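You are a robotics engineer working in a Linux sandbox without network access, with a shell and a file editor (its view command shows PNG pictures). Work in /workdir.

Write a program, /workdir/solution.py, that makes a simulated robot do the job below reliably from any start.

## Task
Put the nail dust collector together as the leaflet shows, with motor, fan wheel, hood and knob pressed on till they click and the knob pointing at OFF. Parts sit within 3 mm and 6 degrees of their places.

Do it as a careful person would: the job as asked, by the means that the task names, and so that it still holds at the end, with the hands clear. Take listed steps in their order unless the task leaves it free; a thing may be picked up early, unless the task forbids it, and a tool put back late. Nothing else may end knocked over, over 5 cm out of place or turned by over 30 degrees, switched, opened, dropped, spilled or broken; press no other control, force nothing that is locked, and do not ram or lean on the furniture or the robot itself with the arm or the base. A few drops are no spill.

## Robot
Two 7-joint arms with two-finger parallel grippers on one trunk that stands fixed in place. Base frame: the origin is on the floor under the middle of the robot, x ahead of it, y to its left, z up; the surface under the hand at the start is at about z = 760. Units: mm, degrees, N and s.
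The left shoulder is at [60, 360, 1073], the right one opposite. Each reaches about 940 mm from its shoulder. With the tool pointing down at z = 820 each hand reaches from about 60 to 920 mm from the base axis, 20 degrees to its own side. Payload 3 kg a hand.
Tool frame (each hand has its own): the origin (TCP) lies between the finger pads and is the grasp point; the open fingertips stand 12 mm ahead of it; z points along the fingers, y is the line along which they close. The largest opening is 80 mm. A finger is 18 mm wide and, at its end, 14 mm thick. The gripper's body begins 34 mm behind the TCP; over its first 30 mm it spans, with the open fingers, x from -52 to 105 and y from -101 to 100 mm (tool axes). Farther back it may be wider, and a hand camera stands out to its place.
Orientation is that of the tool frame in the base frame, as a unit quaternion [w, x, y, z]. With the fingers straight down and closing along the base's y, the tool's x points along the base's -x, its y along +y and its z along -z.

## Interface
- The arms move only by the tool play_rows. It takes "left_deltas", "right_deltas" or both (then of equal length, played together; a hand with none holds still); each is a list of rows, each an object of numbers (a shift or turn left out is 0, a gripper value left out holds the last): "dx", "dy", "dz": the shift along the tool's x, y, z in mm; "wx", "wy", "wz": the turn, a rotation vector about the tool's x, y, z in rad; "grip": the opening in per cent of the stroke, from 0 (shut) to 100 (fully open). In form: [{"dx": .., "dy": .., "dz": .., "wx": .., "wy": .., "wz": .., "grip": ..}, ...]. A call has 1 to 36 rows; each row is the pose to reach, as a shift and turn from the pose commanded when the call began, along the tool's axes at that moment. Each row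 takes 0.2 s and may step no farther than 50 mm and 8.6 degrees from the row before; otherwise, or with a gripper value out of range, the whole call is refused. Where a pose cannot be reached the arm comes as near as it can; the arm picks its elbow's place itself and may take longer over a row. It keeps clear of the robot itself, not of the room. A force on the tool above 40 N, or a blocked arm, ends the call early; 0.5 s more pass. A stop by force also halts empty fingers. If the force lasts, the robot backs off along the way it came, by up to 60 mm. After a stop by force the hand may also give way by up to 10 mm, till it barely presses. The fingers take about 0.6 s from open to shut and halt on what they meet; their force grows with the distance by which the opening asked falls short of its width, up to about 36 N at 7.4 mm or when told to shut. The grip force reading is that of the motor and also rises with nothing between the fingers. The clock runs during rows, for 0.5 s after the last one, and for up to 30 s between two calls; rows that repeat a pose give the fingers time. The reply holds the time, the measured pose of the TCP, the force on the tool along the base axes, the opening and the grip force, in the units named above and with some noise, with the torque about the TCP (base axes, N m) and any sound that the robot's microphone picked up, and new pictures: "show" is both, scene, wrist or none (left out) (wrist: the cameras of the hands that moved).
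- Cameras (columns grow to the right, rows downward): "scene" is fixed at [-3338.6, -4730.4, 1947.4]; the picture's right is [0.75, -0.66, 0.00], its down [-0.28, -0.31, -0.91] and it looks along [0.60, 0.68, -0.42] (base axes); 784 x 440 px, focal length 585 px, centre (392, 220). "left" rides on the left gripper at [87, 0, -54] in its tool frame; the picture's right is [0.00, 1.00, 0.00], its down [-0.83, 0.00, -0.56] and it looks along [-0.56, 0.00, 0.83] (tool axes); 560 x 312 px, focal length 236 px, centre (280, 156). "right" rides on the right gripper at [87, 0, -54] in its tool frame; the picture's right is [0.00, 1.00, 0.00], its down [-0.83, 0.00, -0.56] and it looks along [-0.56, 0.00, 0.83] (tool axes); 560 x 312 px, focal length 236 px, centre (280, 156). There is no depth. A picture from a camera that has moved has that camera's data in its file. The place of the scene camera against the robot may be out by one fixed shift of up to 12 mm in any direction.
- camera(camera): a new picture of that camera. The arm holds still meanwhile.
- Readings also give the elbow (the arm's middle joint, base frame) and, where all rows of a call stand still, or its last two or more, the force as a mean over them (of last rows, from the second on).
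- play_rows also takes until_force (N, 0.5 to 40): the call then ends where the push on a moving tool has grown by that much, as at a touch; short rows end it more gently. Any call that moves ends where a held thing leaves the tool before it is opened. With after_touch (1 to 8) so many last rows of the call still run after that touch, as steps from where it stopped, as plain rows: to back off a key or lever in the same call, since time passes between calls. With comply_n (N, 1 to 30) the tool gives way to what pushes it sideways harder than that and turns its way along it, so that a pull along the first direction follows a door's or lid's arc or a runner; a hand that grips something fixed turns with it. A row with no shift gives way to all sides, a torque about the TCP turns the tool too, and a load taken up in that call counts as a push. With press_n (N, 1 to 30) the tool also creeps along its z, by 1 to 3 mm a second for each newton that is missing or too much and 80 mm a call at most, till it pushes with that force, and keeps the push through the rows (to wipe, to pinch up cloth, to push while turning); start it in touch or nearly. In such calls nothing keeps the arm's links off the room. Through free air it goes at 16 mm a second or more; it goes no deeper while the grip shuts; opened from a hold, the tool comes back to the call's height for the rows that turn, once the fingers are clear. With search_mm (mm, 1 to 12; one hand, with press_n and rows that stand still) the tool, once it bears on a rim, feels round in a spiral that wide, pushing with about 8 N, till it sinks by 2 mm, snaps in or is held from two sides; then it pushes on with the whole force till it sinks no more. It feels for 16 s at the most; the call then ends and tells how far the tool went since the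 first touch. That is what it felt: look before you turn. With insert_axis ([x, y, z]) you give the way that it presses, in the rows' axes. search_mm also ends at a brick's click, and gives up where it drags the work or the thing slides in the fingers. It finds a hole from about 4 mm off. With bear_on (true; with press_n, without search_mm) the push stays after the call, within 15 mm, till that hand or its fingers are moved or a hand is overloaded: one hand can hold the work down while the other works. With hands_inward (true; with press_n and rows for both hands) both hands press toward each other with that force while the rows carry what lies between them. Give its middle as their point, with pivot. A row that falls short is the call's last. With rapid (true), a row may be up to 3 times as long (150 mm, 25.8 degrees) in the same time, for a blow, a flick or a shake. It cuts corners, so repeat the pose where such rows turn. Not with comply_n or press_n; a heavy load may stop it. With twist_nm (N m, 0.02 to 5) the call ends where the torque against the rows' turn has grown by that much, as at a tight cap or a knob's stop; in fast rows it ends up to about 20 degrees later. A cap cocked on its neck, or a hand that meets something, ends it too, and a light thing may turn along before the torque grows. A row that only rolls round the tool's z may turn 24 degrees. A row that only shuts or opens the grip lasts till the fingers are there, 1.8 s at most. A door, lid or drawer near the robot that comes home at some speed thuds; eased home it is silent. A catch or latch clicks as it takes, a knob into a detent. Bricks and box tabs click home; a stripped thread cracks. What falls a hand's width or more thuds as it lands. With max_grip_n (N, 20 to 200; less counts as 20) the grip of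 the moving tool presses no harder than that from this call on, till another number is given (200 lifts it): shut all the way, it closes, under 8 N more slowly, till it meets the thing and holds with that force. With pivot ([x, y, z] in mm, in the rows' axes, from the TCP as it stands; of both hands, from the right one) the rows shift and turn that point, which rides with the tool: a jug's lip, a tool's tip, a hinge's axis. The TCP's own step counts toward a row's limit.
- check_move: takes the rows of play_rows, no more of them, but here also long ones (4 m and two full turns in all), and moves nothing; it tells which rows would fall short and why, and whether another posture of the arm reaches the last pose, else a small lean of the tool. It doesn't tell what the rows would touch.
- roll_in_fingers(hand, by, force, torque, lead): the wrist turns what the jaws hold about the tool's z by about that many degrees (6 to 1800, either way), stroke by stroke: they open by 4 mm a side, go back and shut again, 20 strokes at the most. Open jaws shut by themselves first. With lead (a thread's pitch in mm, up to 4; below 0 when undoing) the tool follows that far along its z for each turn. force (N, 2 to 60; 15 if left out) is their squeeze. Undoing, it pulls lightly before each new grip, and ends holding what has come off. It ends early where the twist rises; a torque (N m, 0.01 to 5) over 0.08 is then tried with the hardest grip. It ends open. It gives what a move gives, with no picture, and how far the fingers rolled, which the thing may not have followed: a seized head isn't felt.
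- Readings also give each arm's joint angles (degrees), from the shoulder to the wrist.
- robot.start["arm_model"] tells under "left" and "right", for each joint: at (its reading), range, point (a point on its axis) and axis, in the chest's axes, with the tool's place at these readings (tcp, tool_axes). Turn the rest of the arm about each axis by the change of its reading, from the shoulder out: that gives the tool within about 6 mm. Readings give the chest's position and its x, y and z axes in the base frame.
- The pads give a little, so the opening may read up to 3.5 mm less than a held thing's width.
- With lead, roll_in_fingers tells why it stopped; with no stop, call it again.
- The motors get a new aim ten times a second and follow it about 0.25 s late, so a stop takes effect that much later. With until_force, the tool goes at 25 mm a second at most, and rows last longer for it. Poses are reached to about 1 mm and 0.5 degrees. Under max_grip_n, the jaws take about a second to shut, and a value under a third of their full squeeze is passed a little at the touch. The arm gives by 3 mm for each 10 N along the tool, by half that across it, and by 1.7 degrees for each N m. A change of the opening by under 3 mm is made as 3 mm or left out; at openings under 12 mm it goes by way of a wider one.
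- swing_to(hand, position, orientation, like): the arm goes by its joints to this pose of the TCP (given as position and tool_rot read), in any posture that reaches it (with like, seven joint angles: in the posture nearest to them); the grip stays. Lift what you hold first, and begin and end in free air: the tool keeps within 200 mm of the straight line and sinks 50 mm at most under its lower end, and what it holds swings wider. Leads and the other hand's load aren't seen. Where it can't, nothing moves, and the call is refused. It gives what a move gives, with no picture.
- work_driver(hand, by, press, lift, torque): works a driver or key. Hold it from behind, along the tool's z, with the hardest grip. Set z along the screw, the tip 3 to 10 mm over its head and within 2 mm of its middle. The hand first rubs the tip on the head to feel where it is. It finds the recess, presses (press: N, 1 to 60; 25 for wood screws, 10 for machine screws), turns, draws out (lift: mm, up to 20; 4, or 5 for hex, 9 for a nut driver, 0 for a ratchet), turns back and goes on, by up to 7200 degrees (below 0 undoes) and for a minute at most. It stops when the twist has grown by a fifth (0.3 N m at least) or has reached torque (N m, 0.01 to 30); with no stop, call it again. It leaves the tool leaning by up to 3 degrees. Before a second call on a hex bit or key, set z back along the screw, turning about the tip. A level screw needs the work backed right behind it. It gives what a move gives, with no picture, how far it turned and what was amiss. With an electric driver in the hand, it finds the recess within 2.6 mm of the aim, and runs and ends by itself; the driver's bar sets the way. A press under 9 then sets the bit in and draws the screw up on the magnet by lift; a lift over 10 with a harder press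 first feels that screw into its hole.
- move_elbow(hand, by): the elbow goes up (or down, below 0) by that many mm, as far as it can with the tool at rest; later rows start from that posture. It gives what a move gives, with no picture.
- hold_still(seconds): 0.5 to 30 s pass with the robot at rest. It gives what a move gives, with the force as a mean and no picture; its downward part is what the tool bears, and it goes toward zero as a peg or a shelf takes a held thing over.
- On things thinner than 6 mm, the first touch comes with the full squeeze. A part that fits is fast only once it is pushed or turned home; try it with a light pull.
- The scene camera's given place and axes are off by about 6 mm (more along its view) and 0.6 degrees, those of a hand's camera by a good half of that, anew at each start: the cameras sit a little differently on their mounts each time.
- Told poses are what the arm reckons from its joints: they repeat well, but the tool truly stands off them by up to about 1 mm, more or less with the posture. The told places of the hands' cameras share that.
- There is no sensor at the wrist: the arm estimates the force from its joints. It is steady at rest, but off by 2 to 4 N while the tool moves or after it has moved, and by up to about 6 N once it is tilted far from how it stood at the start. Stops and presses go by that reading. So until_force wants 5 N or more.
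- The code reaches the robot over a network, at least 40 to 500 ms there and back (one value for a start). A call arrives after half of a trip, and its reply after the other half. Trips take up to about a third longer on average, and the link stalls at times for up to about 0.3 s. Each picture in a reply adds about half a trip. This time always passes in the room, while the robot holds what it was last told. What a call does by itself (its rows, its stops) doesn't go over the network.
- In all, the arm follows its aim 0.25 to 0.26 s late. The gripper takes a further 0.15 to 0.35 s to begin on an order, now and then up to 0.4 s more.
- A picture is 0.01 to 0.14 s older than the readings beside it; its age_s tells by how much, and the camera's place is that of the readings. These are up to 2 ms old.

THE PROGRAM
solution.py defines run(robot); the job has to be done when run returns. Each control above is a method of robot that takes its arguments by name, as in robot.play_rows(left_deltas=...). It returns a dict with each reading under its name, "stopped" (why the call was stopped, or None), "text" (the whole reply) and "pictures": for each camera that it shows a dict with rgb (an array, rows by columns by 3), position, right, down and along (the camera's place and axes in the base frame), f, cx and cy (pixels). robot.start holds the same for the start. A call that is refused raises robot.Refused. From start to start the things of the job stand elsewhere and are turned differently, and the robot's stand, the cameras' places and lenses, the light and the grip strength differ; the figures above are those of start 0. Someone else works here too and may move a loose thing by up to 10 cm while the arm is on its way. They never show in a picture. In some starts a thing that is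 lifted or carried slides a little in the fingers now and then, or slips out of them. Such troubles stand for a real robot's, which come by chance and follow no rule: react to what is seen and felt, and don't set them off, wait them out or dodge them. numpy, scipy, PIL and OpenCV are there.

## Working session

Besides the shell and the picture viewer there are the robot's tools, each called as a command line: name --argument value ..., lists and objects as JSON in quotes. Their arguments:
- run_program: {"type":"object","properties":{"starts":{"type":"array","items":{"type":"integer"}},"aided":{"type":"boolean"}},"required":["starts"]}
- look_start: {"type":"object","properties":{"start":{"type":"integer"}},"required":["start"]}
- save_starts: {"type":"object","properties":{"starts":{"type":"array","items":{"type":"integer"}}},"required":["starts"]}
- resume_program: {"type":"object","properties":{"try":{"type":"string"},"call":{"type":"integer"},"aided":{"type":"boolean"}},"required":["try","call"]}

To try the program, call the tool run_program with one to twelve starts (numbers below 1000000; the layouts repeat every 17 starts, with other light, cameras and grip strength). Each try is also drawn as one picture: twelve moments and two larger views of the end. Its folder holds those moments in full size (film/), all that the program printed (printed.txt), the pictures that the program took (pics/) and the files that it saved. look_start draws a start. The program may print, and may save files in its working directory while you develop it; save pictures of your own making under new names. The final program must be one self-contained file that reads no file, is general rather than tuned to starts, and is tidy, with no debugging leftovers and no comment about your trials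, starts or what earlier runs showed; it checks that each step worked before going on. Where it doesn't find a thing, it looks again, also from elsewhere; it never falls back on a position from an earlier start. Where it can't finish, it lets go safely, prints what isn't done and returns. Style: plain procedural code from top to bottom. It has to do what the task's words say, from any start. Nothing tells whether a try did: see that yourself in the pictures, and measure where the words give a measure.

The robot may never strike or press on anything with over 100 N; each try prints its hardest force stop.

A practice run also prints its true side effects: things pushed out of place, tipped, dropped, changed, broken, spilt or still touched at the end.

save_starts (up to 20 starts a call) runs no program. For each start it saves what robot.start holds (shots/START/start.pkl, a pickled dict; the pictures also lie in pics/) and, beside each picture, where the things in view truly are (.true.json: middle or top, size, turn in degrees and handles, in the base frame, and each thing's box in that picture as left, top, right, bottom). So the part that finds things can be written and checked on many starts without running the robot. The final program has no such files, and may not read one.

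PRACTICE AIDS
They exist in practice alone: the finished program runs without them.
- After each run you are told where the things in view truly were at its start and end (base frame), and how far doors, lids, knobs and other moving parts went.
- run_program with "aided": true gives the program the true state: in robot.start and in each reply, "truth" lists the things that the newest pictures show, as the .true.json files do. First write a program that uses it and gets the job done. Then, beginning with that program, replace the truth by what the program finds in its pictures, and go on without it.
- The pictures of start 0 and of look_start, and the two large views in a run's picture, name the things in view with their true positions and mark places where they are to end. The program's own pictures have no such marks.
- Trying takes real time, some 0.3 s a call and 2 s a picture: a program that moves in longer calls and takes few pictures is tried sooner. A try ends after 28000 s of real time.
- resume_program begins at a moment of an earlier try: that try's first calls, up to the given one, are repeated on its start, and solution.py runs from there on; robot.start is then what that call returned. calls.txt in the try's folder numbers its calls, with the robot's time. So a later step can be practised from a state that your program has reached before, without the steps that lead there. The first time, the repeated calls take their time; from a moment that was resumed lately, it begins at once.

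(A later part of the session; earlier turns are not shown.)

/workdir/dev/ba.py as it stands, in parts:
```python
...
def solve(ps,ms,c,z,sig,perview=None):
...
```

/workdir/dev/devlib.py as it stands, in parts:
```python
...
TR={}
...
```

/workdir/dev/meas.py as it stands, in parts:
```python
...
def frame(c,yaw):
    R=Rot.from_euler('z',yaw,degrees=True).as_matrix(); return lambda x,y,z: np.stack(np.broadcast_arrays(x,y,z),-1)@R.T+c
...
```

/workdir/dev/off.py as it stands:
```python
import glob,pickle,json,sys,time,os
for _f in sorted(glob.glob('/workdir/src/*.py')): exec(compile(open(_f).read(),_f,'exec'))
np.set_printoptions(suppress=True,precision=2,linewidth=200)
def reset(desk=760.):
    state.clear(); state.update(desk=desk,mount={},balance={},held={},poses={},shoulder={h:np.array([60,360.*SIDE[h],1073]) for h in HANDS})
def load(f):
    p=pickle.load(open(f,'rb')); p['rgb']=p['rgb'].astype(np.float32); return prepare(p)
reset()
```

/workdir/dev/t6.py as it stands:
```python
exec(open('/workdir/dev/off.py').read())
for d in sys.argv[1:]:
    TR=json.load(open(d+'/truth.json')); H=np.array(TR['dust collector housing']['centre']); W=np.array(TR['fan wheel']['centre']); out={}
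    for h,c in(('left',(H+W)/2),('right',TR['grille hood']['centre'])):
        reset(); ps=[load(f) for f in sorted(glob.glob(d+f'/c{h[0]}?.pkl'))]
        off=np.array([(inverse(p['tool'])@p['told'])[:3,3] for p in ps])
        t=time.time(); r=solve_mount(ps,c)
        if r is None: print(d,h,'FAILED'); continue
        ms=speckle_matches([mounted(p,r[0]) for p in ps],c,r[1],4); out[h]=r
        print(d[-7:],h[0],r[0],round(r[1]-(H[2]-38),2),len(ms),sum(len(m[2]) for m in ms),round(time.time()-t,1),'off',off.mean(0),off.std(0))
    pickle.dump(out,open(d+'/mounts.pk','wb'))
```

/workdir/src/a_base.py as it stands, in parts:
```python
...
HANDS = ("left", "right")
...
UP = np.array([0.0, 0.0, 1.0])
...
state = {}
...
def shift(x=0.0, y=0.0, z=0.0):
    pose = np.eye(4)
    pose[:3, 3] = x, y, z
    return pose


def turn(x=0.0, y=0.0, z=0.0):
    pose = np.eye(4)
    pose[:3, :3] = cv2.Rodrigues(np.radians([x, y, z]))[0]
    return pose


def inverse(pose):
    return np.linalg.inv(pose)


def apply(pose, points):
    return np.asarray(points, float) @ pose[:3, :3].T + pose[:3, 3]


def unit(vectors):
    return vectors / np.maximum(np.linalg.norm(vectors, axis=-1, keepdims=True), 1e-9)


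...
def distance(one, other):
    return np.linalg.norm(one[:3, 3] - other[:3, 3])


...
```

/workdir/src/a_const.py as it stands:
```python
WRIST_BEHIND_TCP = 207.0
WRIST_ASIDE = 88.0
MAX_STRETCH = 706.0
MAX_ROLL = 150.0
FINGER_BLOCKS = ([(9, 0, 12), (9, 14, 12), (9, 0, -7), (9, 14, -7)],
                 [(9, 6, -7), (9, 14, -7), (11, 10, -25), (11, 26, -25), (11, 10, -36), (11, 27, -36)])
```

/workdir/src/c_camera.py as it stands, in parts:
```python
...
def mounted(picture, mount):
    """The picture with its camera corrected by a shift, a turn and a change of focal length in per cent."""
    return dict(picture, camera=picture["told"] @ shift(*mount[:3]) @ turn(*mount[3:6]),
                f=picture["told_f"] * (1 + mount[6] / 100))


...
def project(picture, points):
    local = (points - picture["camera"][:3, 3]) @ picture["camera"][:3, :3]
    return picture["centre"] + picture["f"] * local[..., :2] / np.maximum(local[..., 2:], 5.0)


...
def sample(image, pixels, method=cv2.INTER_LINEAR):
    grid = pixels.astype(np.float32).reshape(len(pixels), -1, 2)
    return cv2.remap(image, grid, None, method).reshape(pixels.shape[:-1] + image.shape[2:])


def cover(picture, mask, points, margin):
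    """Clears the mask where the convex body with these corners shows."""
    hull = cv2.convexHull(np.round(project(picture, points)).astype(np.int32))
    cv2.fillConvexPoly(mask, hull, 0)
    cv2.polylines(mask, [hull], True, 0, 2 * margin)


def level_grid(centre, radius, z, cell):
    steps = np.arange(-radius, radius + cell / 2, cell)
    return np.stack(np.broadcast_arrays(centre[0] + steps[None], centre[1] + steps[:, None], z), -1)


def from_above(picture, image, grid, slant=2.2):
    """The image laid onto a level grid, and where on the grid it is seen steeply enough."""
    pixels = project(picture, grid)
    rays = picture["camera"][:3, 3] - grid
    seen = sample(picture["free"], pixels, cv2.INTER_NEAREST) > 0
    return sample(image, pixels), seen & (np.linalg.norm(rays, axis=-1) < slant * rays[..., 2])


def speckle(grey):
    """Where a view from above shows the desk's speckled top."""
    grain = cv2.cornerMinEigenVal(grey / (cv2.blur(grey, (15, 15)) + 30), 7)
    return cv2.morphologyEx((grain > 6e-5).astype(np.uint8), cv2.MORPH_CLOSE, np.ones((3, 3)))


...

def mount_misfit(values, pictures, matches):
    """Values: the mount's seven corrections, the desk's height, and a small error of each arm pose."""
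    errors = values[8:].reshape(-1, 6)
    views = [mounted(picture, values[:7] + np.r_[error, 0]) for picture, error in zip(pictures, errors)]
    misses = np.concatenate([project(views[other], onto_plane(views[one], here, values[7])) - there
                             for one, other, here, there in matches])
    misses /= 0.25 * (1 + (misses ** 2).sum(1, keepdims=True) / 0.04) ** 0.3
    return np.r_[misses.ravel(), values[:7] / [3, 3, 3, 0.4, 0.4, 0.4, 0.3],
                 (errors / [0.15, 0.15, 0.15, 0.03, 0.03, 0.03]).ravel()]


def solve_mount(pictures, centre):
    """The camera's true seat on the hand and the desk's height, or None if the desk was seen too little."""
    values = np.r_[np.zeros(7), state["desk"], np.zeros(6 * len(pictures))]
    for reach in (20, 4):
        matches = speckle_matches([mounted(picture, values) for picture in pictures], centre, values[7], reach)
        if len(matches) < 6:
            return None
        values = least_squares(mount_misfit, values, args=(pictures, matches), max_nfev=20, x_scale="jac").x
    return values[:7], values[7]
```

View /workdir/out/a.png

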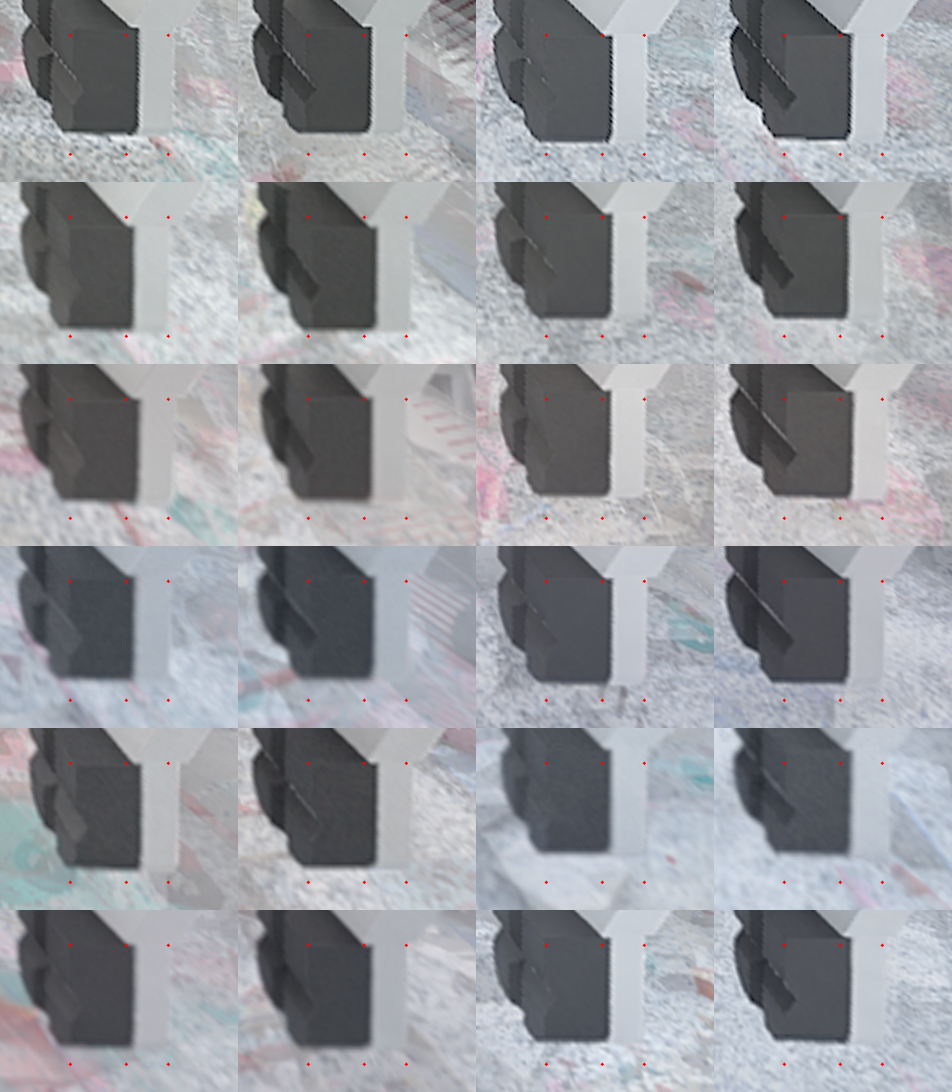

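```bash
cd /workdir; python3 - <<'E'
s=open('src/c_camera.py').read()
s=s.replace('''def mount_misfit(values, pictures, matches):''','''def peak_position(steps, profile):
    index = 1 + np.argmax(profile[1:-1])
    before, top, after = profile[index - 1:index + 2]
    return steps[index] + (steps[1] - steps[0]) * np.clip((after - before) / (4 * top - 2 * before - 2 * after + 1e-9), -1, 1)


def pad_corners(picture):
    """The outer, lower corner of each finger pad's face."""
    corner = PAD_CORNER + [0, picture["opening"] / 2, 0]
    return np.array([corner, corner * [1, -1, 1]])


def pad_pixels(pictures):
    """Where those two corners show in this camera."""
    picture = pictures[0]
    grey = cv2.GaussianBlur(np.median([each["rgb"].mean(2) for each in pictures], 0), (0, 0), 1.0)
    steps, along = np.arange(-4.5, 4.6, 0.15), np.arange(2.5, 7.0, 0.25)
    corners = pad_corners(picture)
    for corner in corners:
        outward = np.array([0, np.sign(corner[1]), 0])
        for across, edge in ((outward, -2 * UP), (UP, -outward), (outward, -1.5 * UP)):
            patch = corner + steps[:, None, None] * across + along[None, :, None] * edge
            profile = sample(grey, project(picture, apply(picture["tool"], patch)), cv2.INTER_CUBIC).mean(1)
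            corner += across * peak_position(steps[2:-2], profile[4:] - profile[:-4])
    return project(picture, apply(picture["tool"], corners))


def mount_misfit(values, pictures, matches, pads):''')
s=s.replace('''    return np.r_[misses.ravel(), values[:7] / [3, 3, 3, 0.4, 0.4, 0.4, 0.3],''','''    expected = np.mean([project(mounted(each, values), apply(each["tool"], pad_corners(each))) for each in pictures], 0)
    pad_misses = [] if pads is None else (expected - pads).ravel() / 0.3
    return np.r_[misses.ravel(), pad_misses, values[:7] / [3, 3, 3, 0.4, 0.4, 0.4, 0.1],''')
s=s.replace('''    for reach in (20, 4):
''','''    pads = None
    for reach in (20, 4):
''').replace('''args=(pictures, matches), max_nfev=20, x_scale="jac").x
''','''args=(pictures, matches, pads), max_nfev=20, x_scale="jac").x
        pads = pad_pixels([mounted(picture, values) for picture in pictures])
''')
open('src/c_camera.py','w').write(s)
open('src/a_const.py','a').write('PAD_CORNER = np.array([8.7, 9.2, 9.3])\n')
E
cat > dev/t8.py <<'E'
exec(open('/workdir/dev/off.py').read())
for h in HANDS:
  A=[]
  for d in sorted(glob.glob('runs/00[68]*')):
        M=pickle.load(open(d+'/mounts.pk','rb')); TR=json.load(open(d+'/truth.json'))
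        z=np.mean([t['centre'][2]-o for k,t in TR.items() for n,o in(('dust collector h',38),('filter',17),('blue',3),('teal parts',6.5),('fan wheel',16.5),('speed',14.2)) if k.startswith(n)])
        reset(); state['mount'][h]=M[h][0]; ps=[load(f) for f in sorted(glob.glob(d+f'/c{h[0]}?.pkl'))]
        px=pad_pixels(ps); o=[]
        for p in ps:
            C=inverse(p['tool'])@p['camera']; r=np.c_[(px-p['centre'])/p['f'],[1,1]]@C[:3,:3].T; o.append(C[:3,3]+r*(8.7-C[0,3])/r[:,:1])
        o=np.mean(o,0); A.append([(o[0,1]-o[1,1])/2-ps[0]['opening']/2,o[:,1].mean(),o[:,2].mean(),o[0,2]-o[1,2],M[h][1]-z,o[:,2].mean()+M[h][1]-z,M[h][0][6]])
  print(np.array(A),np.mean(A,0))
E
python3 dev/t8.py
```

```text
[[ 9.49 -0.01  9.48  0.08  0.46  9.94  0.03]
 [ 9.3  -0.19 11.06  0.02 -1.04 10.02 -0.24]
 [ 9.36  0.07  9.53  0.16 -0.33  9.2   0.1 ]
 [ 9.34 -0.04  9.21 -0.37 -1.23  7.98 -0.11]
 [ 9.99 -0.04 10.36 -0.01 -2.49  7.87  0.05]
 [ 9.29  0.03  9.42 -0.   -0.03  9.4   0.02]
 [ 9.89  0.03  8.94  0.16 -1.04  7.9  -0.07]
 [ 9.38 -0.03  9.3  -0.22 -0.27  9.03 -0.  ]] [ 9.5  -0.02  9.66 -0.02 -0.75  8.92 -0.03]
[[ 9.57  0.06  9.88  0.22  0.74 10.62 -0.07]
 [ 9.37  0.    9.79  0.01  0.64 10.43 -0.02]
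 [ 9.55 -0.1   9.55 -0.11  0.02  9.57 -0.15]
 [ 9.45  0.08  9.97  0.23 -0.78  9.19  0.  ]
 [ 9.59 -0.07  8.36 -0.1   0.27  8.63 -0.02]
 [ 9.36  0.03  9.07  0.18  0.47  9.53 -0.07]
 [ 9.45 -0.11  9.64  0.18  0.16  9.79 -0.02]
 [ 9.49  0.01  9.14  0.2   0.06  9.2  -0.07]] [ 9.48 -0.01  9.42  0.1   0.2   9.62 -0.05]
```

```bash
cd /workdir; sed -i 's/8.7, 9.2, 9.3/8.7, 9.45, 9.5/' src/a_const.py; python3 dev/t6.py runs/00[68]* | cut -c1-66 | paste - -; cat > src/d_fit.py <<'E'
# ---------------------------------------------------------------- fitting shapes to pictures

def outline(block):
    """Points and outward normals round a block's footprint, a rectangle with rounded corners."""
    (half_x, half_y), radius = block["half"], block["radius"]
    hubs = np.array([(1, 1), (-1, 1), (-1, -1), (1, -1)]) * [half_x - radius, half_y - radius]
    centres, angles = [], []
    for index in range(4):
        here, there = hubs[index], hubs[(index + 1) % 4]
        round_count, straight_count = int(3 + radius / 2), int(np.linalg.norm(there - here) / 4)
        centres += [here] * round_count + [here + (there - here) * (k + 0.5) / straight_count for k in range(straight_count)]
        angles += [index + (k + 0.5) / round_count for k in range(round_count)] + [index + 1] * straight_count
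    angles = np.array(angles) * np.pi / 2
    normals = np.c_[np.cos(angles), np.sin(angles), 0 * angles]
    return np.c_[np.array(centres) + block["at"], 0 * angles] + radius * normals, normals


def block(colour, half, radius, low, high, at=(0, 0), bevel=0.0, kind="solid"):
    """An upright block of a part. A "hole" shows only its upper rim; a "screen" only hides what is behind it."""
    made = {"colour": colour, "half": np.array(half, float), "radius": radius, "low": low, "high": high,
            "at": np.array(at, float), "kind": kind}
    points, normals = outline(made)
    levels = [(0, low), (0, high - bevel), (bevel, high)] if bevel else [(0, low), (0, high)]
    walls = [normals, unit(normals + UP)] if bevel else [normals]
    made["rings"] = np.array([points - inset * normals + z * UP for inset, z in levels])
    made["faces"] = np.array([0 * normals - UP, *walls, 0 * normals + UP])
    return made


def disc(colour, radius, low, high, **more):
    return block(colour, (radius, radius), radius, low, high, **more)


def silhouette(shape, eye):
    """Points, tangents and outward directions of a block's edges as seen from a place in its part's frame."""
    rings, faces = shape["rings"], shape["faces"]
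    tangents = np.cross(UP, faces[1])
    if shape["kind"] == "hole":
        return rings[-1], tangents, -faces[1]
    found = []
    for ring, below, above in zip(rings, faces, faces[1:]):
        rim = ((eye - ring) * below).sum(1) * ((eye - ring) * above).sum(1) < 0
        found.append((ring[rim], tangents[rim], (below + above)[rim]))
    facing = (unit(eye - rings[0]) * faces[1]).sum(1)
    rises = np.arange(1.5, rings[1, 0, 2] - rings[0, 0, 2] - 1, 3.0)[:, None] * UP
    for index in np.flatnonzero(facing * np.roll(facing, 1) < 0):
        index -= abs(facing[index - 1]) < abs(facing[index])
        found.append((rings[0, index] + rises, 0 * rises + UP, 0 * rises + faces[1, index]))
    return [np.concatenate(column) for column in zip(*found)]


def expected_edges(picture, blocks, pose):
    """For each block, the edge points that show and their outward normals in the picture. Earlier blocks hide later ones."""
    eye = apply(inverse(pose), picture["camera"][:3, 3])
    free = picture["free"].copy()
    edges = []
    for shape in blocks:
        if shape["kind"] != "screen":
            points, tangents, outward = silhouette(shape, eye)
            pixels, ahead, outside = (project(picture, apply(pose, points + 0.2 * way)) for way in (0, tangents, outward))
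            normals = unit((ahead - pixels)[:, ::-1] * [1, -1])
            normals *= np.sign(((outside - pixels) * normals).sum(1, keepdims=True))
            shown = sample(free, pixels, cv2.INTER_NEAREST) > 0
            if "window" in shape:
                through = points + (eye - points) * (shape["window"][2] - points[:, 2:]) / (eye[2] - points[:, 2:])
                shown &= (np.abs(through[:, :2]) < shape["window"][:2]).all(1)
            if shown.any():
                edges.append((shape["colour"], points[shown], pixels[shown], normals[shown]))
        if shape["kind"] != "hole":
            cover(picture, free, apply(pose, shape["rings"].reshape(-1, 3)), 1)
    return edges


def edge_offsets(picture, colour, pixels, normals, reach):
    """How far along each normal the thing's colour really ends; NaN where no edge shows."""
    steps = np.arange(-reach - 2.5, reach + 2.6, 0.5)
    lines = (pixels[:, None, None] + steps[:, None, None] * normals[:, None, None]
             + np.array([-1.0, 0.0, 1.0])[:, None] * (normals[:, ::-1] * [1, -1])[:, None, None])
    rgb = sample(picture["smooth"], lines).mean(2)
    member = sample(colour_map(picture, colour), lines).mean(2)
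    contrast = np.linalg.norm(rgb[:, 6:-2] - rgb[:, 2:-6], axis=2)
    before, middle, after = contrast[:, :-2], contrast[:, 1:-1], contrast[:, 2:]
    leaving = np.clip(member[:, 1:-9] - member[:, 9:-1], 0, 1)
    score = ((middle >= before) & (middle >= after)) * np.sqrt(middle) * leaving
    index = np.arange(len(pixels)), np.argmax(score * np.exp(-(steps[5:-5] / reach) ** 2), 1)
    fine = (after - before)[index] / (4 * middle - 2 * before - 2 * after + 1e-6)[index]
    return np.where(score[index] > 0.6, steps[5:-5][index[1]] + 0.5 * fine, np.nan)


E
cat > dev/shape.py <<'E'
exec(open('/workdir/dev/off.py').read())
def agn(picture,pixels,normals,reach):
    steps=np.arange(-reach-1.5,reach+1.6,.5)
    lines=(pixels[:,None,None]+steps[:,None,None]*normals[:,None,None]+np.array([-1.,0,1])[:,None]*(normals[:,::-1]*[1,-1])[:,None,None])
    rgb=sample(picture['smooth'],lines).mean(2); c=np.linalg.norm(rgb[:,4:]-rgb[:,:-4],axis=2); b,m,a=c[:,:-2],c[:,1:-1],c[:,2:]
    sc=((m>=b)&(m>=a))*m*np.exp(-(steps[3:-3]/reach)**2); i=np.arange(len(pixels)),sc.argmax(1)
    return np.where(sc[i]>6,steps[3:-3][i[1]]+.5*(a-b)[i]/(4*m-2*a-2*b+1e-6)[i],np.nan)
MOD={
'fan motor':(dict(r=18,h=22,sr=3,sh=34),lambda p:[disc('',p['sr'],p['h'],p['sh'],bevel=.6),disc('',p['r'],0,p['h'],bevel=.7)],17),
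'fan wheel':(dict(r=43,h=3,hr=11,hh=21),lambda p:[disc('',p['hr'],p['h'],p['hh'],bevel=.7),disc('',p['r'],0,p['h'])],10.5),
'speed knob':(dict(r=14,h=16,my=-7.5,mw=2,ml=5.5),lambda p:[block('',(p['mw'],p['ml']),.2,p['h'],p['h']+.4,at=(0,p['my'])),disc('',p['r'],0,p['h'],bevel=1)],8.2),
'fan guard':(dict(a=60.5,b=50.5,h=3,r=3,ra=6,rb=46,rh=15),lambda p:[block('',(p['ra'],p['rb']),1.5,p['h'],p['rh'],bevel=1),block('',(p['a'],p['b']),p['r'],0,p['h'])],7.5),
'filter':(dict(a=26,b=50,h=22,r=3,w=3),lambda p:[block('',(p['a']-p['w'],p['b']-p['w']),.5,0,p['h'],kind='hole'),block('',(p['a'],p['b']),p['r'],0,p['h'])],11),
'grille hood':(dict(a=68,b=58,h=19,r=3,py=-38,pa=53,pb=15,pr=10,ph=35,bv=3),lambda p:[block('',(p['pa'],p['pb']),p['pr'],p['h'],p['ph'],at=(0,p['py']),bevel=p['bv']),block('',(p['a'],p['b']),p['r'],0,p['h'])],17.5),
'dust collector h':(dict(a=99.5,b=70,x=21.5,r=15,bv=2,h=66,rx=96,ry=-37,rr=2.4,gy=44,gr=2.4,ro=22.5,rh=14,ri=18.5,sy=-15,sa=4,sb=2),lambda p:[block('',(p['sa'],p['sb']),.3,66,76,at=(p['rx'],p['sy']),bevel=.5),disc('',p['rr'],66,66.3,at=(p['rx'],p['ry'])),disc('',p['gr'],66,66.3,at=(p['rx'],p['gy'])),dict(disc('',p['ri'],8,p['rh'],kind='hole'),window=np.array([59,49,70])),dict(disc('',p['ro'],8,p['rh']),window=np.array([59,49,70])),block('',(p['a'],p['b']),p['r'],0,p['h'],at=(p['x'],0),bevel=p['bv'])],38)}
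sets=[]
V=pickle.load(open('out/cal6.pkl','rb')); ps=[]
for n,(im,C) in V.items():
    if n[0]=='b': continue
    cam=np.eye(4);cam[:3,:3]=C[1];cam[:3,3]=C[0]; fr=np.ones((312,560),np.uint8); fr[218:,:200]=0; fr[218:,360:]=0
    ps.append(dict(rgb=im.astype(np.float32),camera=cam,f=C[2],centre=np.array(C[3:5]),free=fr))
T6={t['name']+str(t['centre']):t for f in glob.glob('shots/6/pics/*.true.json') for t in json.load(open(f))['things']}
sets.append((ps,T6))
for d in sorted(glob.glob('runs/00[68]*')):
    M=pickle.load(open(d+'/mounts.pk','rb')); state['mount']={h:M[h][0] for h in HANDS}; al=[load(f) for f in glob.glob(d+'/*.pkl')]
    for h in HANDS: sets.append(([p for p in al if p['hand']==h],json.load(open(d+'/truth.json'))))
for ps,_ in sets:
    for p in ps: p['smooth']=cv2.GaussianBlur(p['rgb'],(0,0),.6)
tiles=[]
for name,(par,fn,zc) in MOD.items():
    if sys.argv[1:] and name.split()[-1] not in sys.argv[1:]: continue
    items=[]
    for ps,T in sets:
        for k,t in T.items():
            if k.startswith(name) and t['tilt']==0:
                P=shift(*t['centre'])@turn(z=t['yaw'])@shift(-21.5 if 'dust' in k else 0,0,-zc)
                v=[p for p in ps if np.linalg.norm(p['camera'][:3,3]-t['centre'])<300 and (np.abs(project(p,np.array(t['centre']))-p['centre'])<[250,130]).all()]
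                if len(v)>1: items.append([P,v])
    keys=list(par); p0=np.array([par[k] for k in keys],float); pv=p0.copy(); n=len(keys)
    for reach in(4,4,3,3,2,2,2,2):
        B=fn(dict(zip(keys,pv))); Bs=[fn(dict(zip(keys,pv+1e-5*np.eye(n)[i]))) for i in range(n)]; Js=[];rs=[]
        for ii,(P,v) in enumerate(items):
            for p in v:
                E=expected_edges(p,B,P)
                if not E: continue
                X,px,nr=[np.concatenate([e[k] for e in E]) for k in(1,2,3)]; r=agn(p,px,nr,reach); J=np.zeros((len(r),n+4*len(items)))
                try:
                    for i in range(n): J[:,i]=((np.concatenate([e[2] for e in expected_edges(p,Bs[i],P)])-px)*nr).sum(1)/1e-5
                except ValueError: continue
                for i,D in enumerate((shift(x=1e-3),shift(y=1e-3),shift(z=1e-3),turn(z=1e-3))): J[:,n+4*ii+i]=((project(p,apply(P@D,X))-px)*nr).sum(1)/1e-3
                ok=np.isfinite(r)&(np.abs(J).max(1)<20); Js.append(J[ok]);rs.append(r[ok])
        J=np.vstack(Js);r=np.concatenate(rs);x=np.zeros(J.shape[1])
        for _ in range(5):
            w=1/(1+((r-J@x)/(reach/6))**2); x=np.linalg.solve(J.T@(J*w[:,None])+np.eye(len(x))*.5,J.T@(w*r))
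        pv+=x[:n]
        for ii,it in enumerate(items): d=x[n+4*ii:][:4]; it[0]=it[0]@shift(*d[:3])@turn(z=d[3])
    print(name,len(items),{k:round(float(v),2) for k,v in zip(keys,pv)},'mad',np.median(np.abs(r-J@x)).round(2))
    c=sorted([(distance(p['camera'],P),id(p),P,p) for P,v in items for p in v],key=lambda a:a[0])
    for _,_,P,p in (c[0],c[2]):
        px=np.concatenate([e[2] for e in expected_edges(p,B,P)]); m=(px.min(0)+px.max(0))/2; s=400/(np.ptp(px,axis=0).max()+16)
        A=np.array([[-s,0,200+s*m[0]],[0,-s,200+s*m[1]]]); im=cv2.warpAffine((255*(p['rgb']/255)**.7).astype(np.uint8)[...,::-1],A,(400,400),flags=cv2.INTER_CUBIC)
        for q in px@A[:,:2].T+A[:,2]: cv2.circle(im,tuple(np.round(q).astype(int)),1,(0,255,0),-1)
        tiles.append(im)
while len(tiles)%4: tiles.append(tiles[0]*0)
cv2.imwrite('out/a.png',np.vstack([np.hstack(tiles[i:i+4]) for i in range(0,len(tiles),4)]))
E
time python3 dev/shape.py
```

```text
start17 l [ 1.5  -0.08  4.66  0.02 -0.16 -0.26  0.02] 0.73 15 922 	start17 r [ 0.94  2.32  5.59  0.17 -0.19 -0.28 -0.07] 1.33 15 657 
start18 l [ 2.71  3.17 -0.65  0.01 -0.32  0.21 -0.19] 0.07 15 750 	start18 r [-1.58 -1.84  0.34 -0.12 -0.04  0.01 -0.01] 1.01 15 733 
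start19 l [-2.18  2.53 -2.02 -0.23 -0.   -0.05  0.09] -0.59 15 886	start19 r [ 4.71 -1.94  4.46  0.19  0.07 -0.17 -0.11] 0.02 14 530 
start20 l [ 1.44  1.47  5.41  0.16 -0.22  0.29 -0.05] -1.56 15 515	start20 r [ 3.62  0.95  7.99  0.15  0.39  0.25 -0.  ] -0.53 15 686
start21 l [ 5.57  4.81 -0.87  0.2  -0.37 -0.   -0.  ] -1.12 15 788	start21 r [ 3.11 -2.85  1.6   0.22 -0.31 -0.07 -0.01] -0.49 15 754
start22 l [-0.05  4.2   0.07  0.12  0.03  0.05  0.03] 0.03 15 695 	start22 r [ 0.36  1.11  2.26  0.12  0.01 -0.19 -0.03] 0.39 15 681 
start27 l [ 3.15  0.51  6.63  0.36  0.01  0.33 -0.06] -1.09 15 830	start27 r [ 0.95  0.86 -4.01  0.07 -0.13 -0.   -0.02] 0.09 15 608 
start29 l [ 0.98  0.82  0.11  0.26  0.09 -0.12  0.01] -0.35 15 780	start29 r [ 3.79 -2.04 -2.62  0.14 -0.03 -0.13 -0.06] 0.0 15 748 1
fan motor 8 {'r': 17.37, 'h': 22.62, 'sr': 2.79, 'sh': 33.78} mad 0.4
fan wheel 9 {'r': 42.86, 'h': 2.63, 'hr': 10.77, 'hh': 20.97} mad 0.24
speed knob 9 {'r': 13.79, 'h': 16.16, 'my': -6.17, 'mw': 1.79, 'ml': 5.79} mad 0.2
fan guard 4 {'a': 60.21, 'b': 50.16, 'h': 2.82, 'r': 3.34, 'ra': 7.16, 'rb': 45.29, 'rh': 15.18} mad 0.29
filter 16 {'a': 25.71, 'b': 49.68, 'h': 21.64, 'r': 1.46, 'w': 2.99} mad 0.26
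grille hood 7 {'a': 68.1, 'b': 58.14, 'h': 19.08, 'r': 3.49, 'py': -39.97, 'pa': 53.85, 'pb': 14.04, 'pr': 11.39, 'ph': 35.52, 'bv': 3.96} mad 0.25
dust collector h 9 {'a': 100.11, 'b': 69.99, 'x': 22.01, 'r': 13.88, 'bv': 2.15, 'h': 66.08, 'rx': 96.02, 'ry': -37.06, 'rr': 2.38, 'gy': 43.97, 'gr': 2.58, 'ro': 22.9, 'rh': 13.7, 'ri': 18.42, 'sy': -16.0, 'sa': 3.59, 'sb': 1.97} mad 0.32
real	0m17.778s
user	0m22.938s
sys	0m0.855s
```

View /workdir/out/a.png

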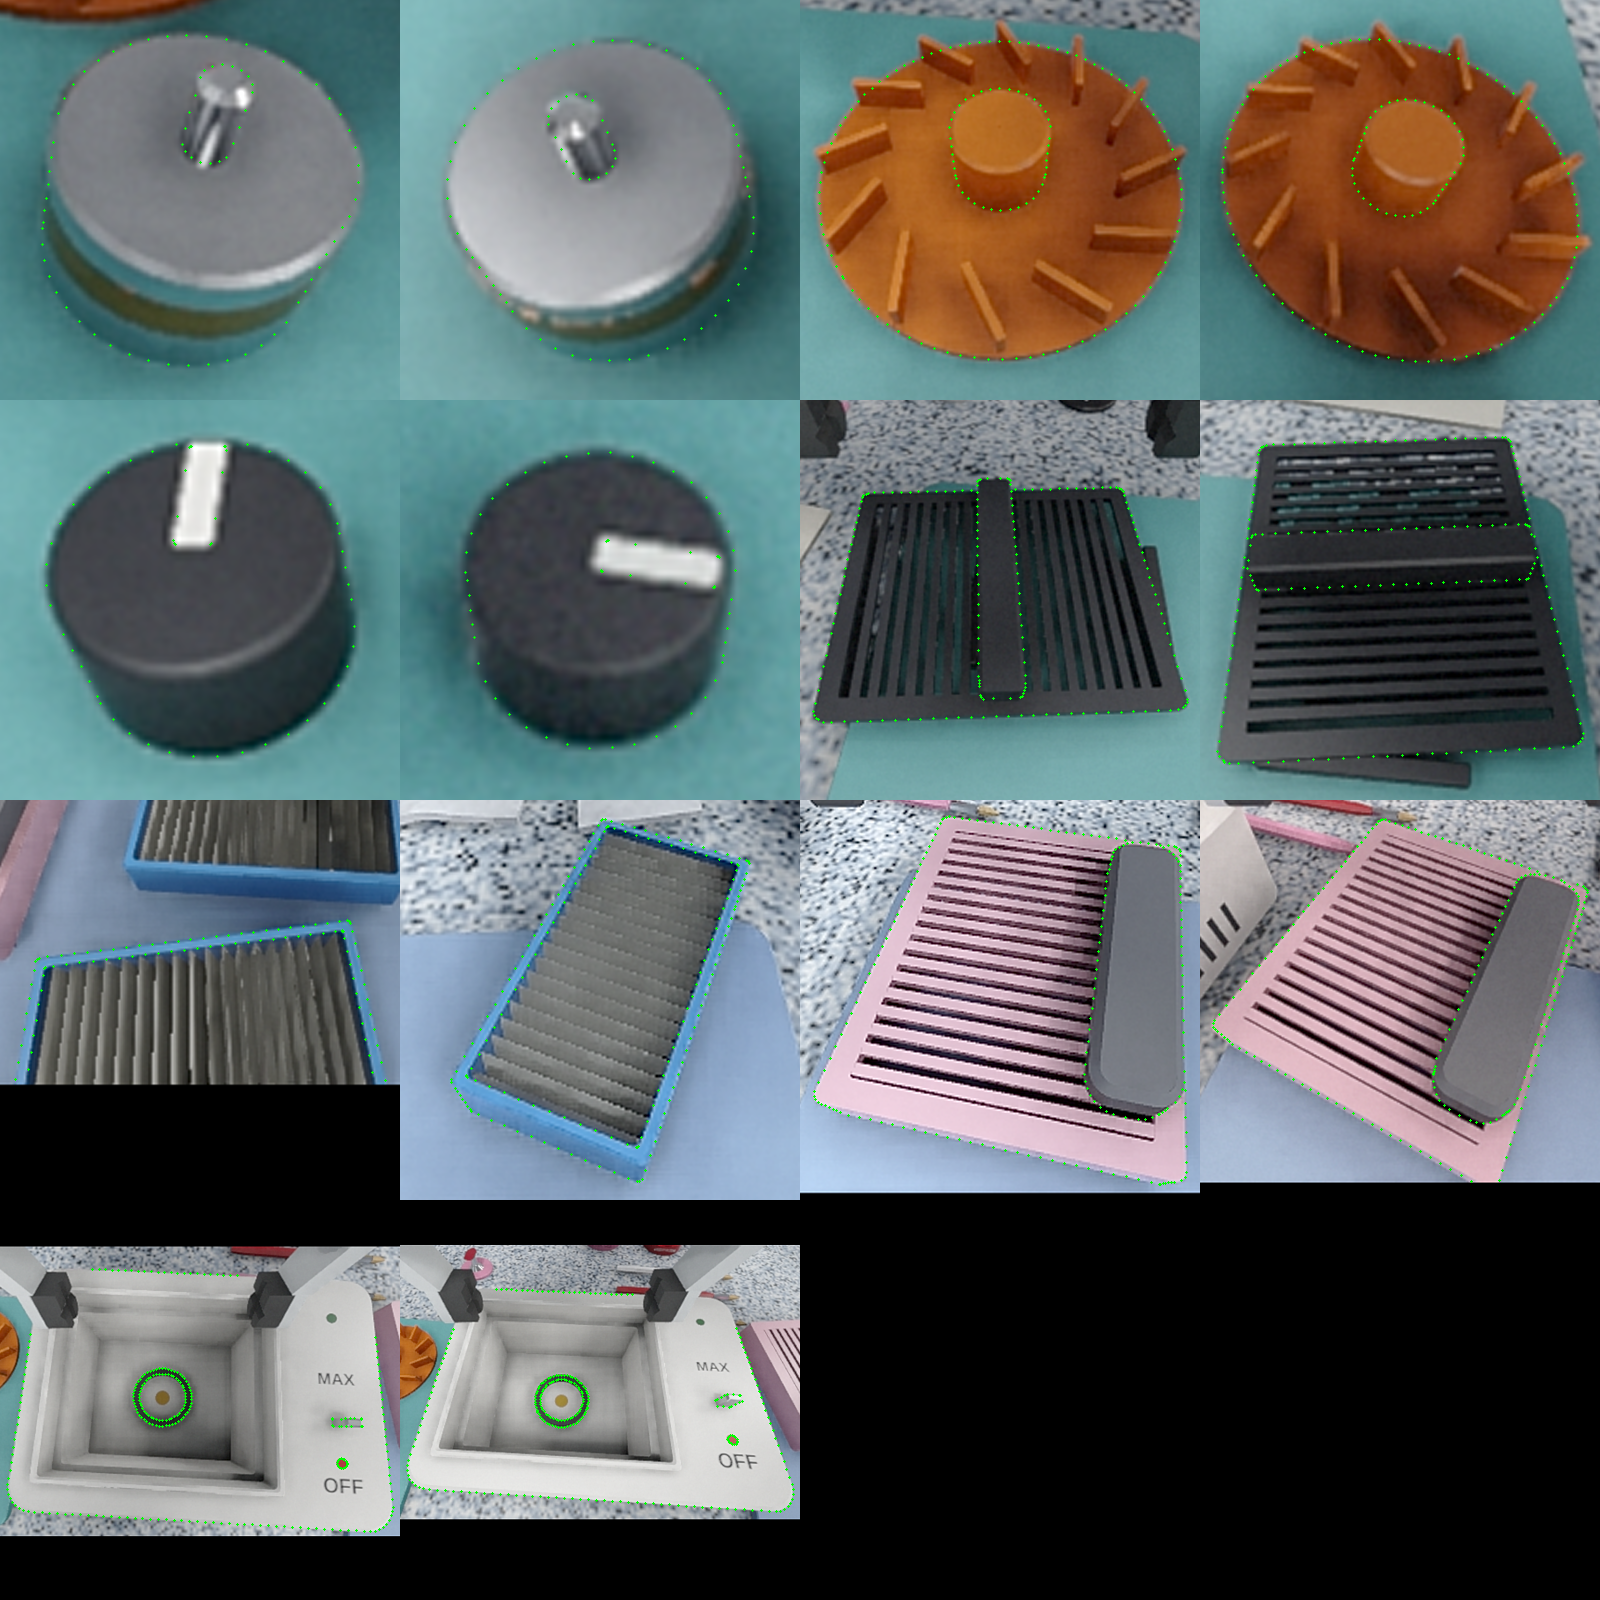

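```bash
cd /workdir; cat > dev/col.py <<'E'
exec(open('/workdir/dev/off.py').read())
SP={'fan motor':(17,{'motor':[(10,0,23),(-10,0,23),(0,10,23),(0,-10,23)]}),'fan wheel':(10.5,{'wheel':[(0,0,21),(20,0,3),(-20,0,3)]}),'speed knob':(8.2,{'knob':[(0,7,16),(7,3,16),(-7,3,16)],'mark':[(0,-7,16)]}),'fan guard':(7.5,{'guard':[(0,0,15),(0,30,15),(0,-30,15)]}),
'filter':(11,{'pleat':[(0,0,21),(0,20,21),(0,-20,21)],'frim':[(24.5,0,22),(-24.5,0,22),(0,48.5,22),(0,-48.5,22)],'fside':[(26,0,11),(-26,0,11),(0,50,11),(0,-50,11)]}),'grille':(17.5,{'pad':[(0,-40,35),(30,-40,35)],'hood':[(64,20,19),(-64,20,19),(0,54,19)],'hside':[(68,0,9),(-68,0,9),(0,58,9),(0,-58,9)]}),'dust collector h':(38,{'deck':[(75,28,66),(55,0,66)],'red':[(74.5,-37,66)],'green':[(74.5,44,66)],'dside':[(100,0,45),(-100,0,45),(70,70,45),(70,-70,45)]}),'teal p':(6.5,{'teal':[(x,y,6) for x in(-100,-20,20,125) for y in(-85,-20)]}),'blue p':(3,{'blue':[(x,y,6) for x in(-130,-70,20,125) for y in(-85,85)]})}
D={};G=[]
for d in sorted(glob.glob('runs/00[68]*')):
    M=pickle.load(open(d+'/mounts.pk','rb')); state['mount']={h:M[h][0] for h in HANDS}; T=json.load(open(d+'/truth.json'))
    for f in sorted(glob.glob(d+'/*.pkl')):
        p=load(f); eye=p['camera'][:3,3]; g=level_grid(p['tool'][:3,3],330,M[p['hand']][1],1.5); o,seen=from_above(p,p['rgb'],g)
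        m=cv2.erode(speckle(cv2.GaussianBlur(o.mean(2),(0,0),1))&seen,np.ones((15,15)))>0
        if m.sum()<300: continue
        ref=o[m].mean(0); G.append((d[-2:]+p['hand'][0],ref))
        for k,t in T.items():
            for n,(zc,cl) in SP.items():
                if not k.startswith(n) or np.linalg.norm(eye-t['centre'])>400: continue
                P=shift(*t['centre'])@turn(z=t['yaw'])@shift(z=-zc)
                for c,pts in cl.items():
                    X=apply(P,pts)
                    if 'side' in c:
                        fa=(unit((X-t['centre'])*[1,1,0])*unit(eye-X)).sum(1)
                        if fa.max()<.3: continue
                        X=X[[fa.argmax()]]
                    px=project(p,X)
                    if sample(p['free'],px,0).all(): D.setdefault(c,[]).append(np.median(sample(p['rgb'],px),0)/ref*160)
for k in sorted({g[0] for g in G}):
    a=np.array([g[1] for g in G if g[0]==k]); print(k,a[:,1].min().round(),a[:,1].max().round(),np.log(a[:,[0,2]]/a[:,1:2]).mean(0),np.log(a[:,[0,2]]/a[:,1:2]).std(0),end=' | ' if k[-1]=='l' else '\n')
for c,v in D.items():
    v=np.array(v); L=np.log(v+15); q=[1,10,50,90,99]
    print(c.ljust(6),len(v),'lum',np.percentile(v.mean(1),q).round(),'r-g',np.percentile(L[:,0]-L[:,1],q),'b-g',np.percentile(L[:,2]-L[:,1],q))
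E
python3 dev/col.py
```

```text
17l 116.0 164.0 [-0.01  0.01] [0.02 0.01] | 17r 133.0 162.0 [-0.03  0.08] [0.02 0.  ]
18l 101.0 163.0 [-0.01  0.01] [0.02 0.01] | 18r 129.0 150.0 [-0.01  0.05] [0.01 0.  ]
19l 121.0 150.0 [0.03 0.02] [0.02 0.01] | 19r 116.0 152.0 [0.05 0.05] [0.02 0.01]
20l 86.0 142.0 [-0.04  0.09] [0.02 0.01] | 20r 119.0 147.0 [-0.01  0.1 ] [0.03 0.  ]
21l 71.0 144.0 [0.02 0.03] [0.02 0.02] | 21r 104.0 169.0 [-0.06  0.12] [0.02 0.01]
22l 110.0 145.0 [0.01 0.07] [0.02 0.01] | 22r 121.0 161.0 [-0.05  0.1 ] [0.01 0.  ]
27l 111.0 160.0 [-0.02  0.04] [0.02 0.01] | 27r 64.0 161.0 [-0.02  0.08] [0.02 0.01]
29l 83.0 143.0 [0.02 0.03] [0.03 0.02] | 29r 103.0 151.0 [-0.06  0.09] [0.03 0.01]
pleat  95 lum [ 24.  37.  64. 104. 133.] r-g [-0.05 -0.02  0.01  0.04  0.05] b-g [-0.14 -0.11 -0.08 -0.05 -0.02]
frim   87 lum [ 59. 111. 134. 172. 196.] r-g [-0.61 -0.55 -0.38 -0.22 -0.15] b-g [0.13 0.16 0.25 0.3  0.36]
fside  90 lum [31. 42. 63. 83. 99.] r-g [-0.87 -0.82 -0.72 -0.58 -0.45] b-g [0.34 0.4  0.53 0.62 0.67]
hood   60 lum [178. 185. 207. 244. 286.] r-g [0.15 0.19 0.23 0.25 0.26] b-g [0.   0.01 0.03 0.04 0.04]
hside  39 lum [ 98. 117. 140. 177. 256.] r-g [-0.    0.18  0.23  0.26  0.28] b-g [-0.02  0.05  0.1   0.14  0.16]
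pad    70 lum [ 74.  83. 103. 127. 164.] r-g [-0.06 -0.04 -0.01  0.02  0.03] b-g [-0.02 -0.    0.01  0.04  0.06]
deck   74 lum [191. 209. 257. 315. 383.] r-g [-0.04 -0.02  0.    0.02  0.04] b-g [-0.08 -0.07 -0.05 -0.03 -0.  ]
red    81 lum [ 73.  95. 164. 243. 294.] r-g [0.01 0.13 0.33 0.93 1.33] b-g [-0.08 -0.06 -0.03  0.04  0.13]
green  81 lum [ 42.  59. 114. 226. 326.] r-g [-0.61 -0.46 -0.13 -0.02  0.01] b-g [-0.51 -0.35 -0.15 -0.07 -0.01]
motor  77 lum [109. 118. 142. 227. 369.] r-g [-0.07 -0.05 -0.02  0.    0.03] b-g [-0.06 -0.01  0.01  0.04  0.05]
wheel  77 lum [ 72.  82. 103. 144. 164.] r-g [0.49 0.59 0.68 0.81 0.91] b-g [-1.24 -1.15 -0.99 -0.74 -0.5 ]
mark   69 lum [213. 230. 264. 335. 371.] r-g [-0.04 -0.02  0.01  0.03  0.05] b-g [-0.08 -0.06 -0.04 -0.02  0.  ]
knob   68 lum [ 35.  43.  56.  76. 108.] r-g [-0.07 -0.05 -0.03  0.01  0.04] b-g [0.01 0.02 0.07 0.1  0.12]
dside  52 lum [137. 147. 205. 252. 336.] r-g [-0.07 -0.05 -0.01  0.02  0.03] b-g [-0.09 -0.06 -0.04 -0.01  0.  ]
blue   21 lum [132. 141. 159. 173. 188.] r-g [-0.18 -0.17 -0.15 -0.08 -0.07] b-g [0.07 0.07 0.11 0.15 0.16]
guard  37 lum [34. 39. 55. 64. 71.] r-g [-0.08 -0.05 -0.02  0.01  0.04] b-g [-0.    0.03  0.07  0.1   0.12]
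teal   28 lum [120. 127. 144. 170. 181.] r-g [-0.66 -0.6  -0.54 -0.48 -0.37] b-g [-0.02 -0.02 -0.    0.01  0.02]
```

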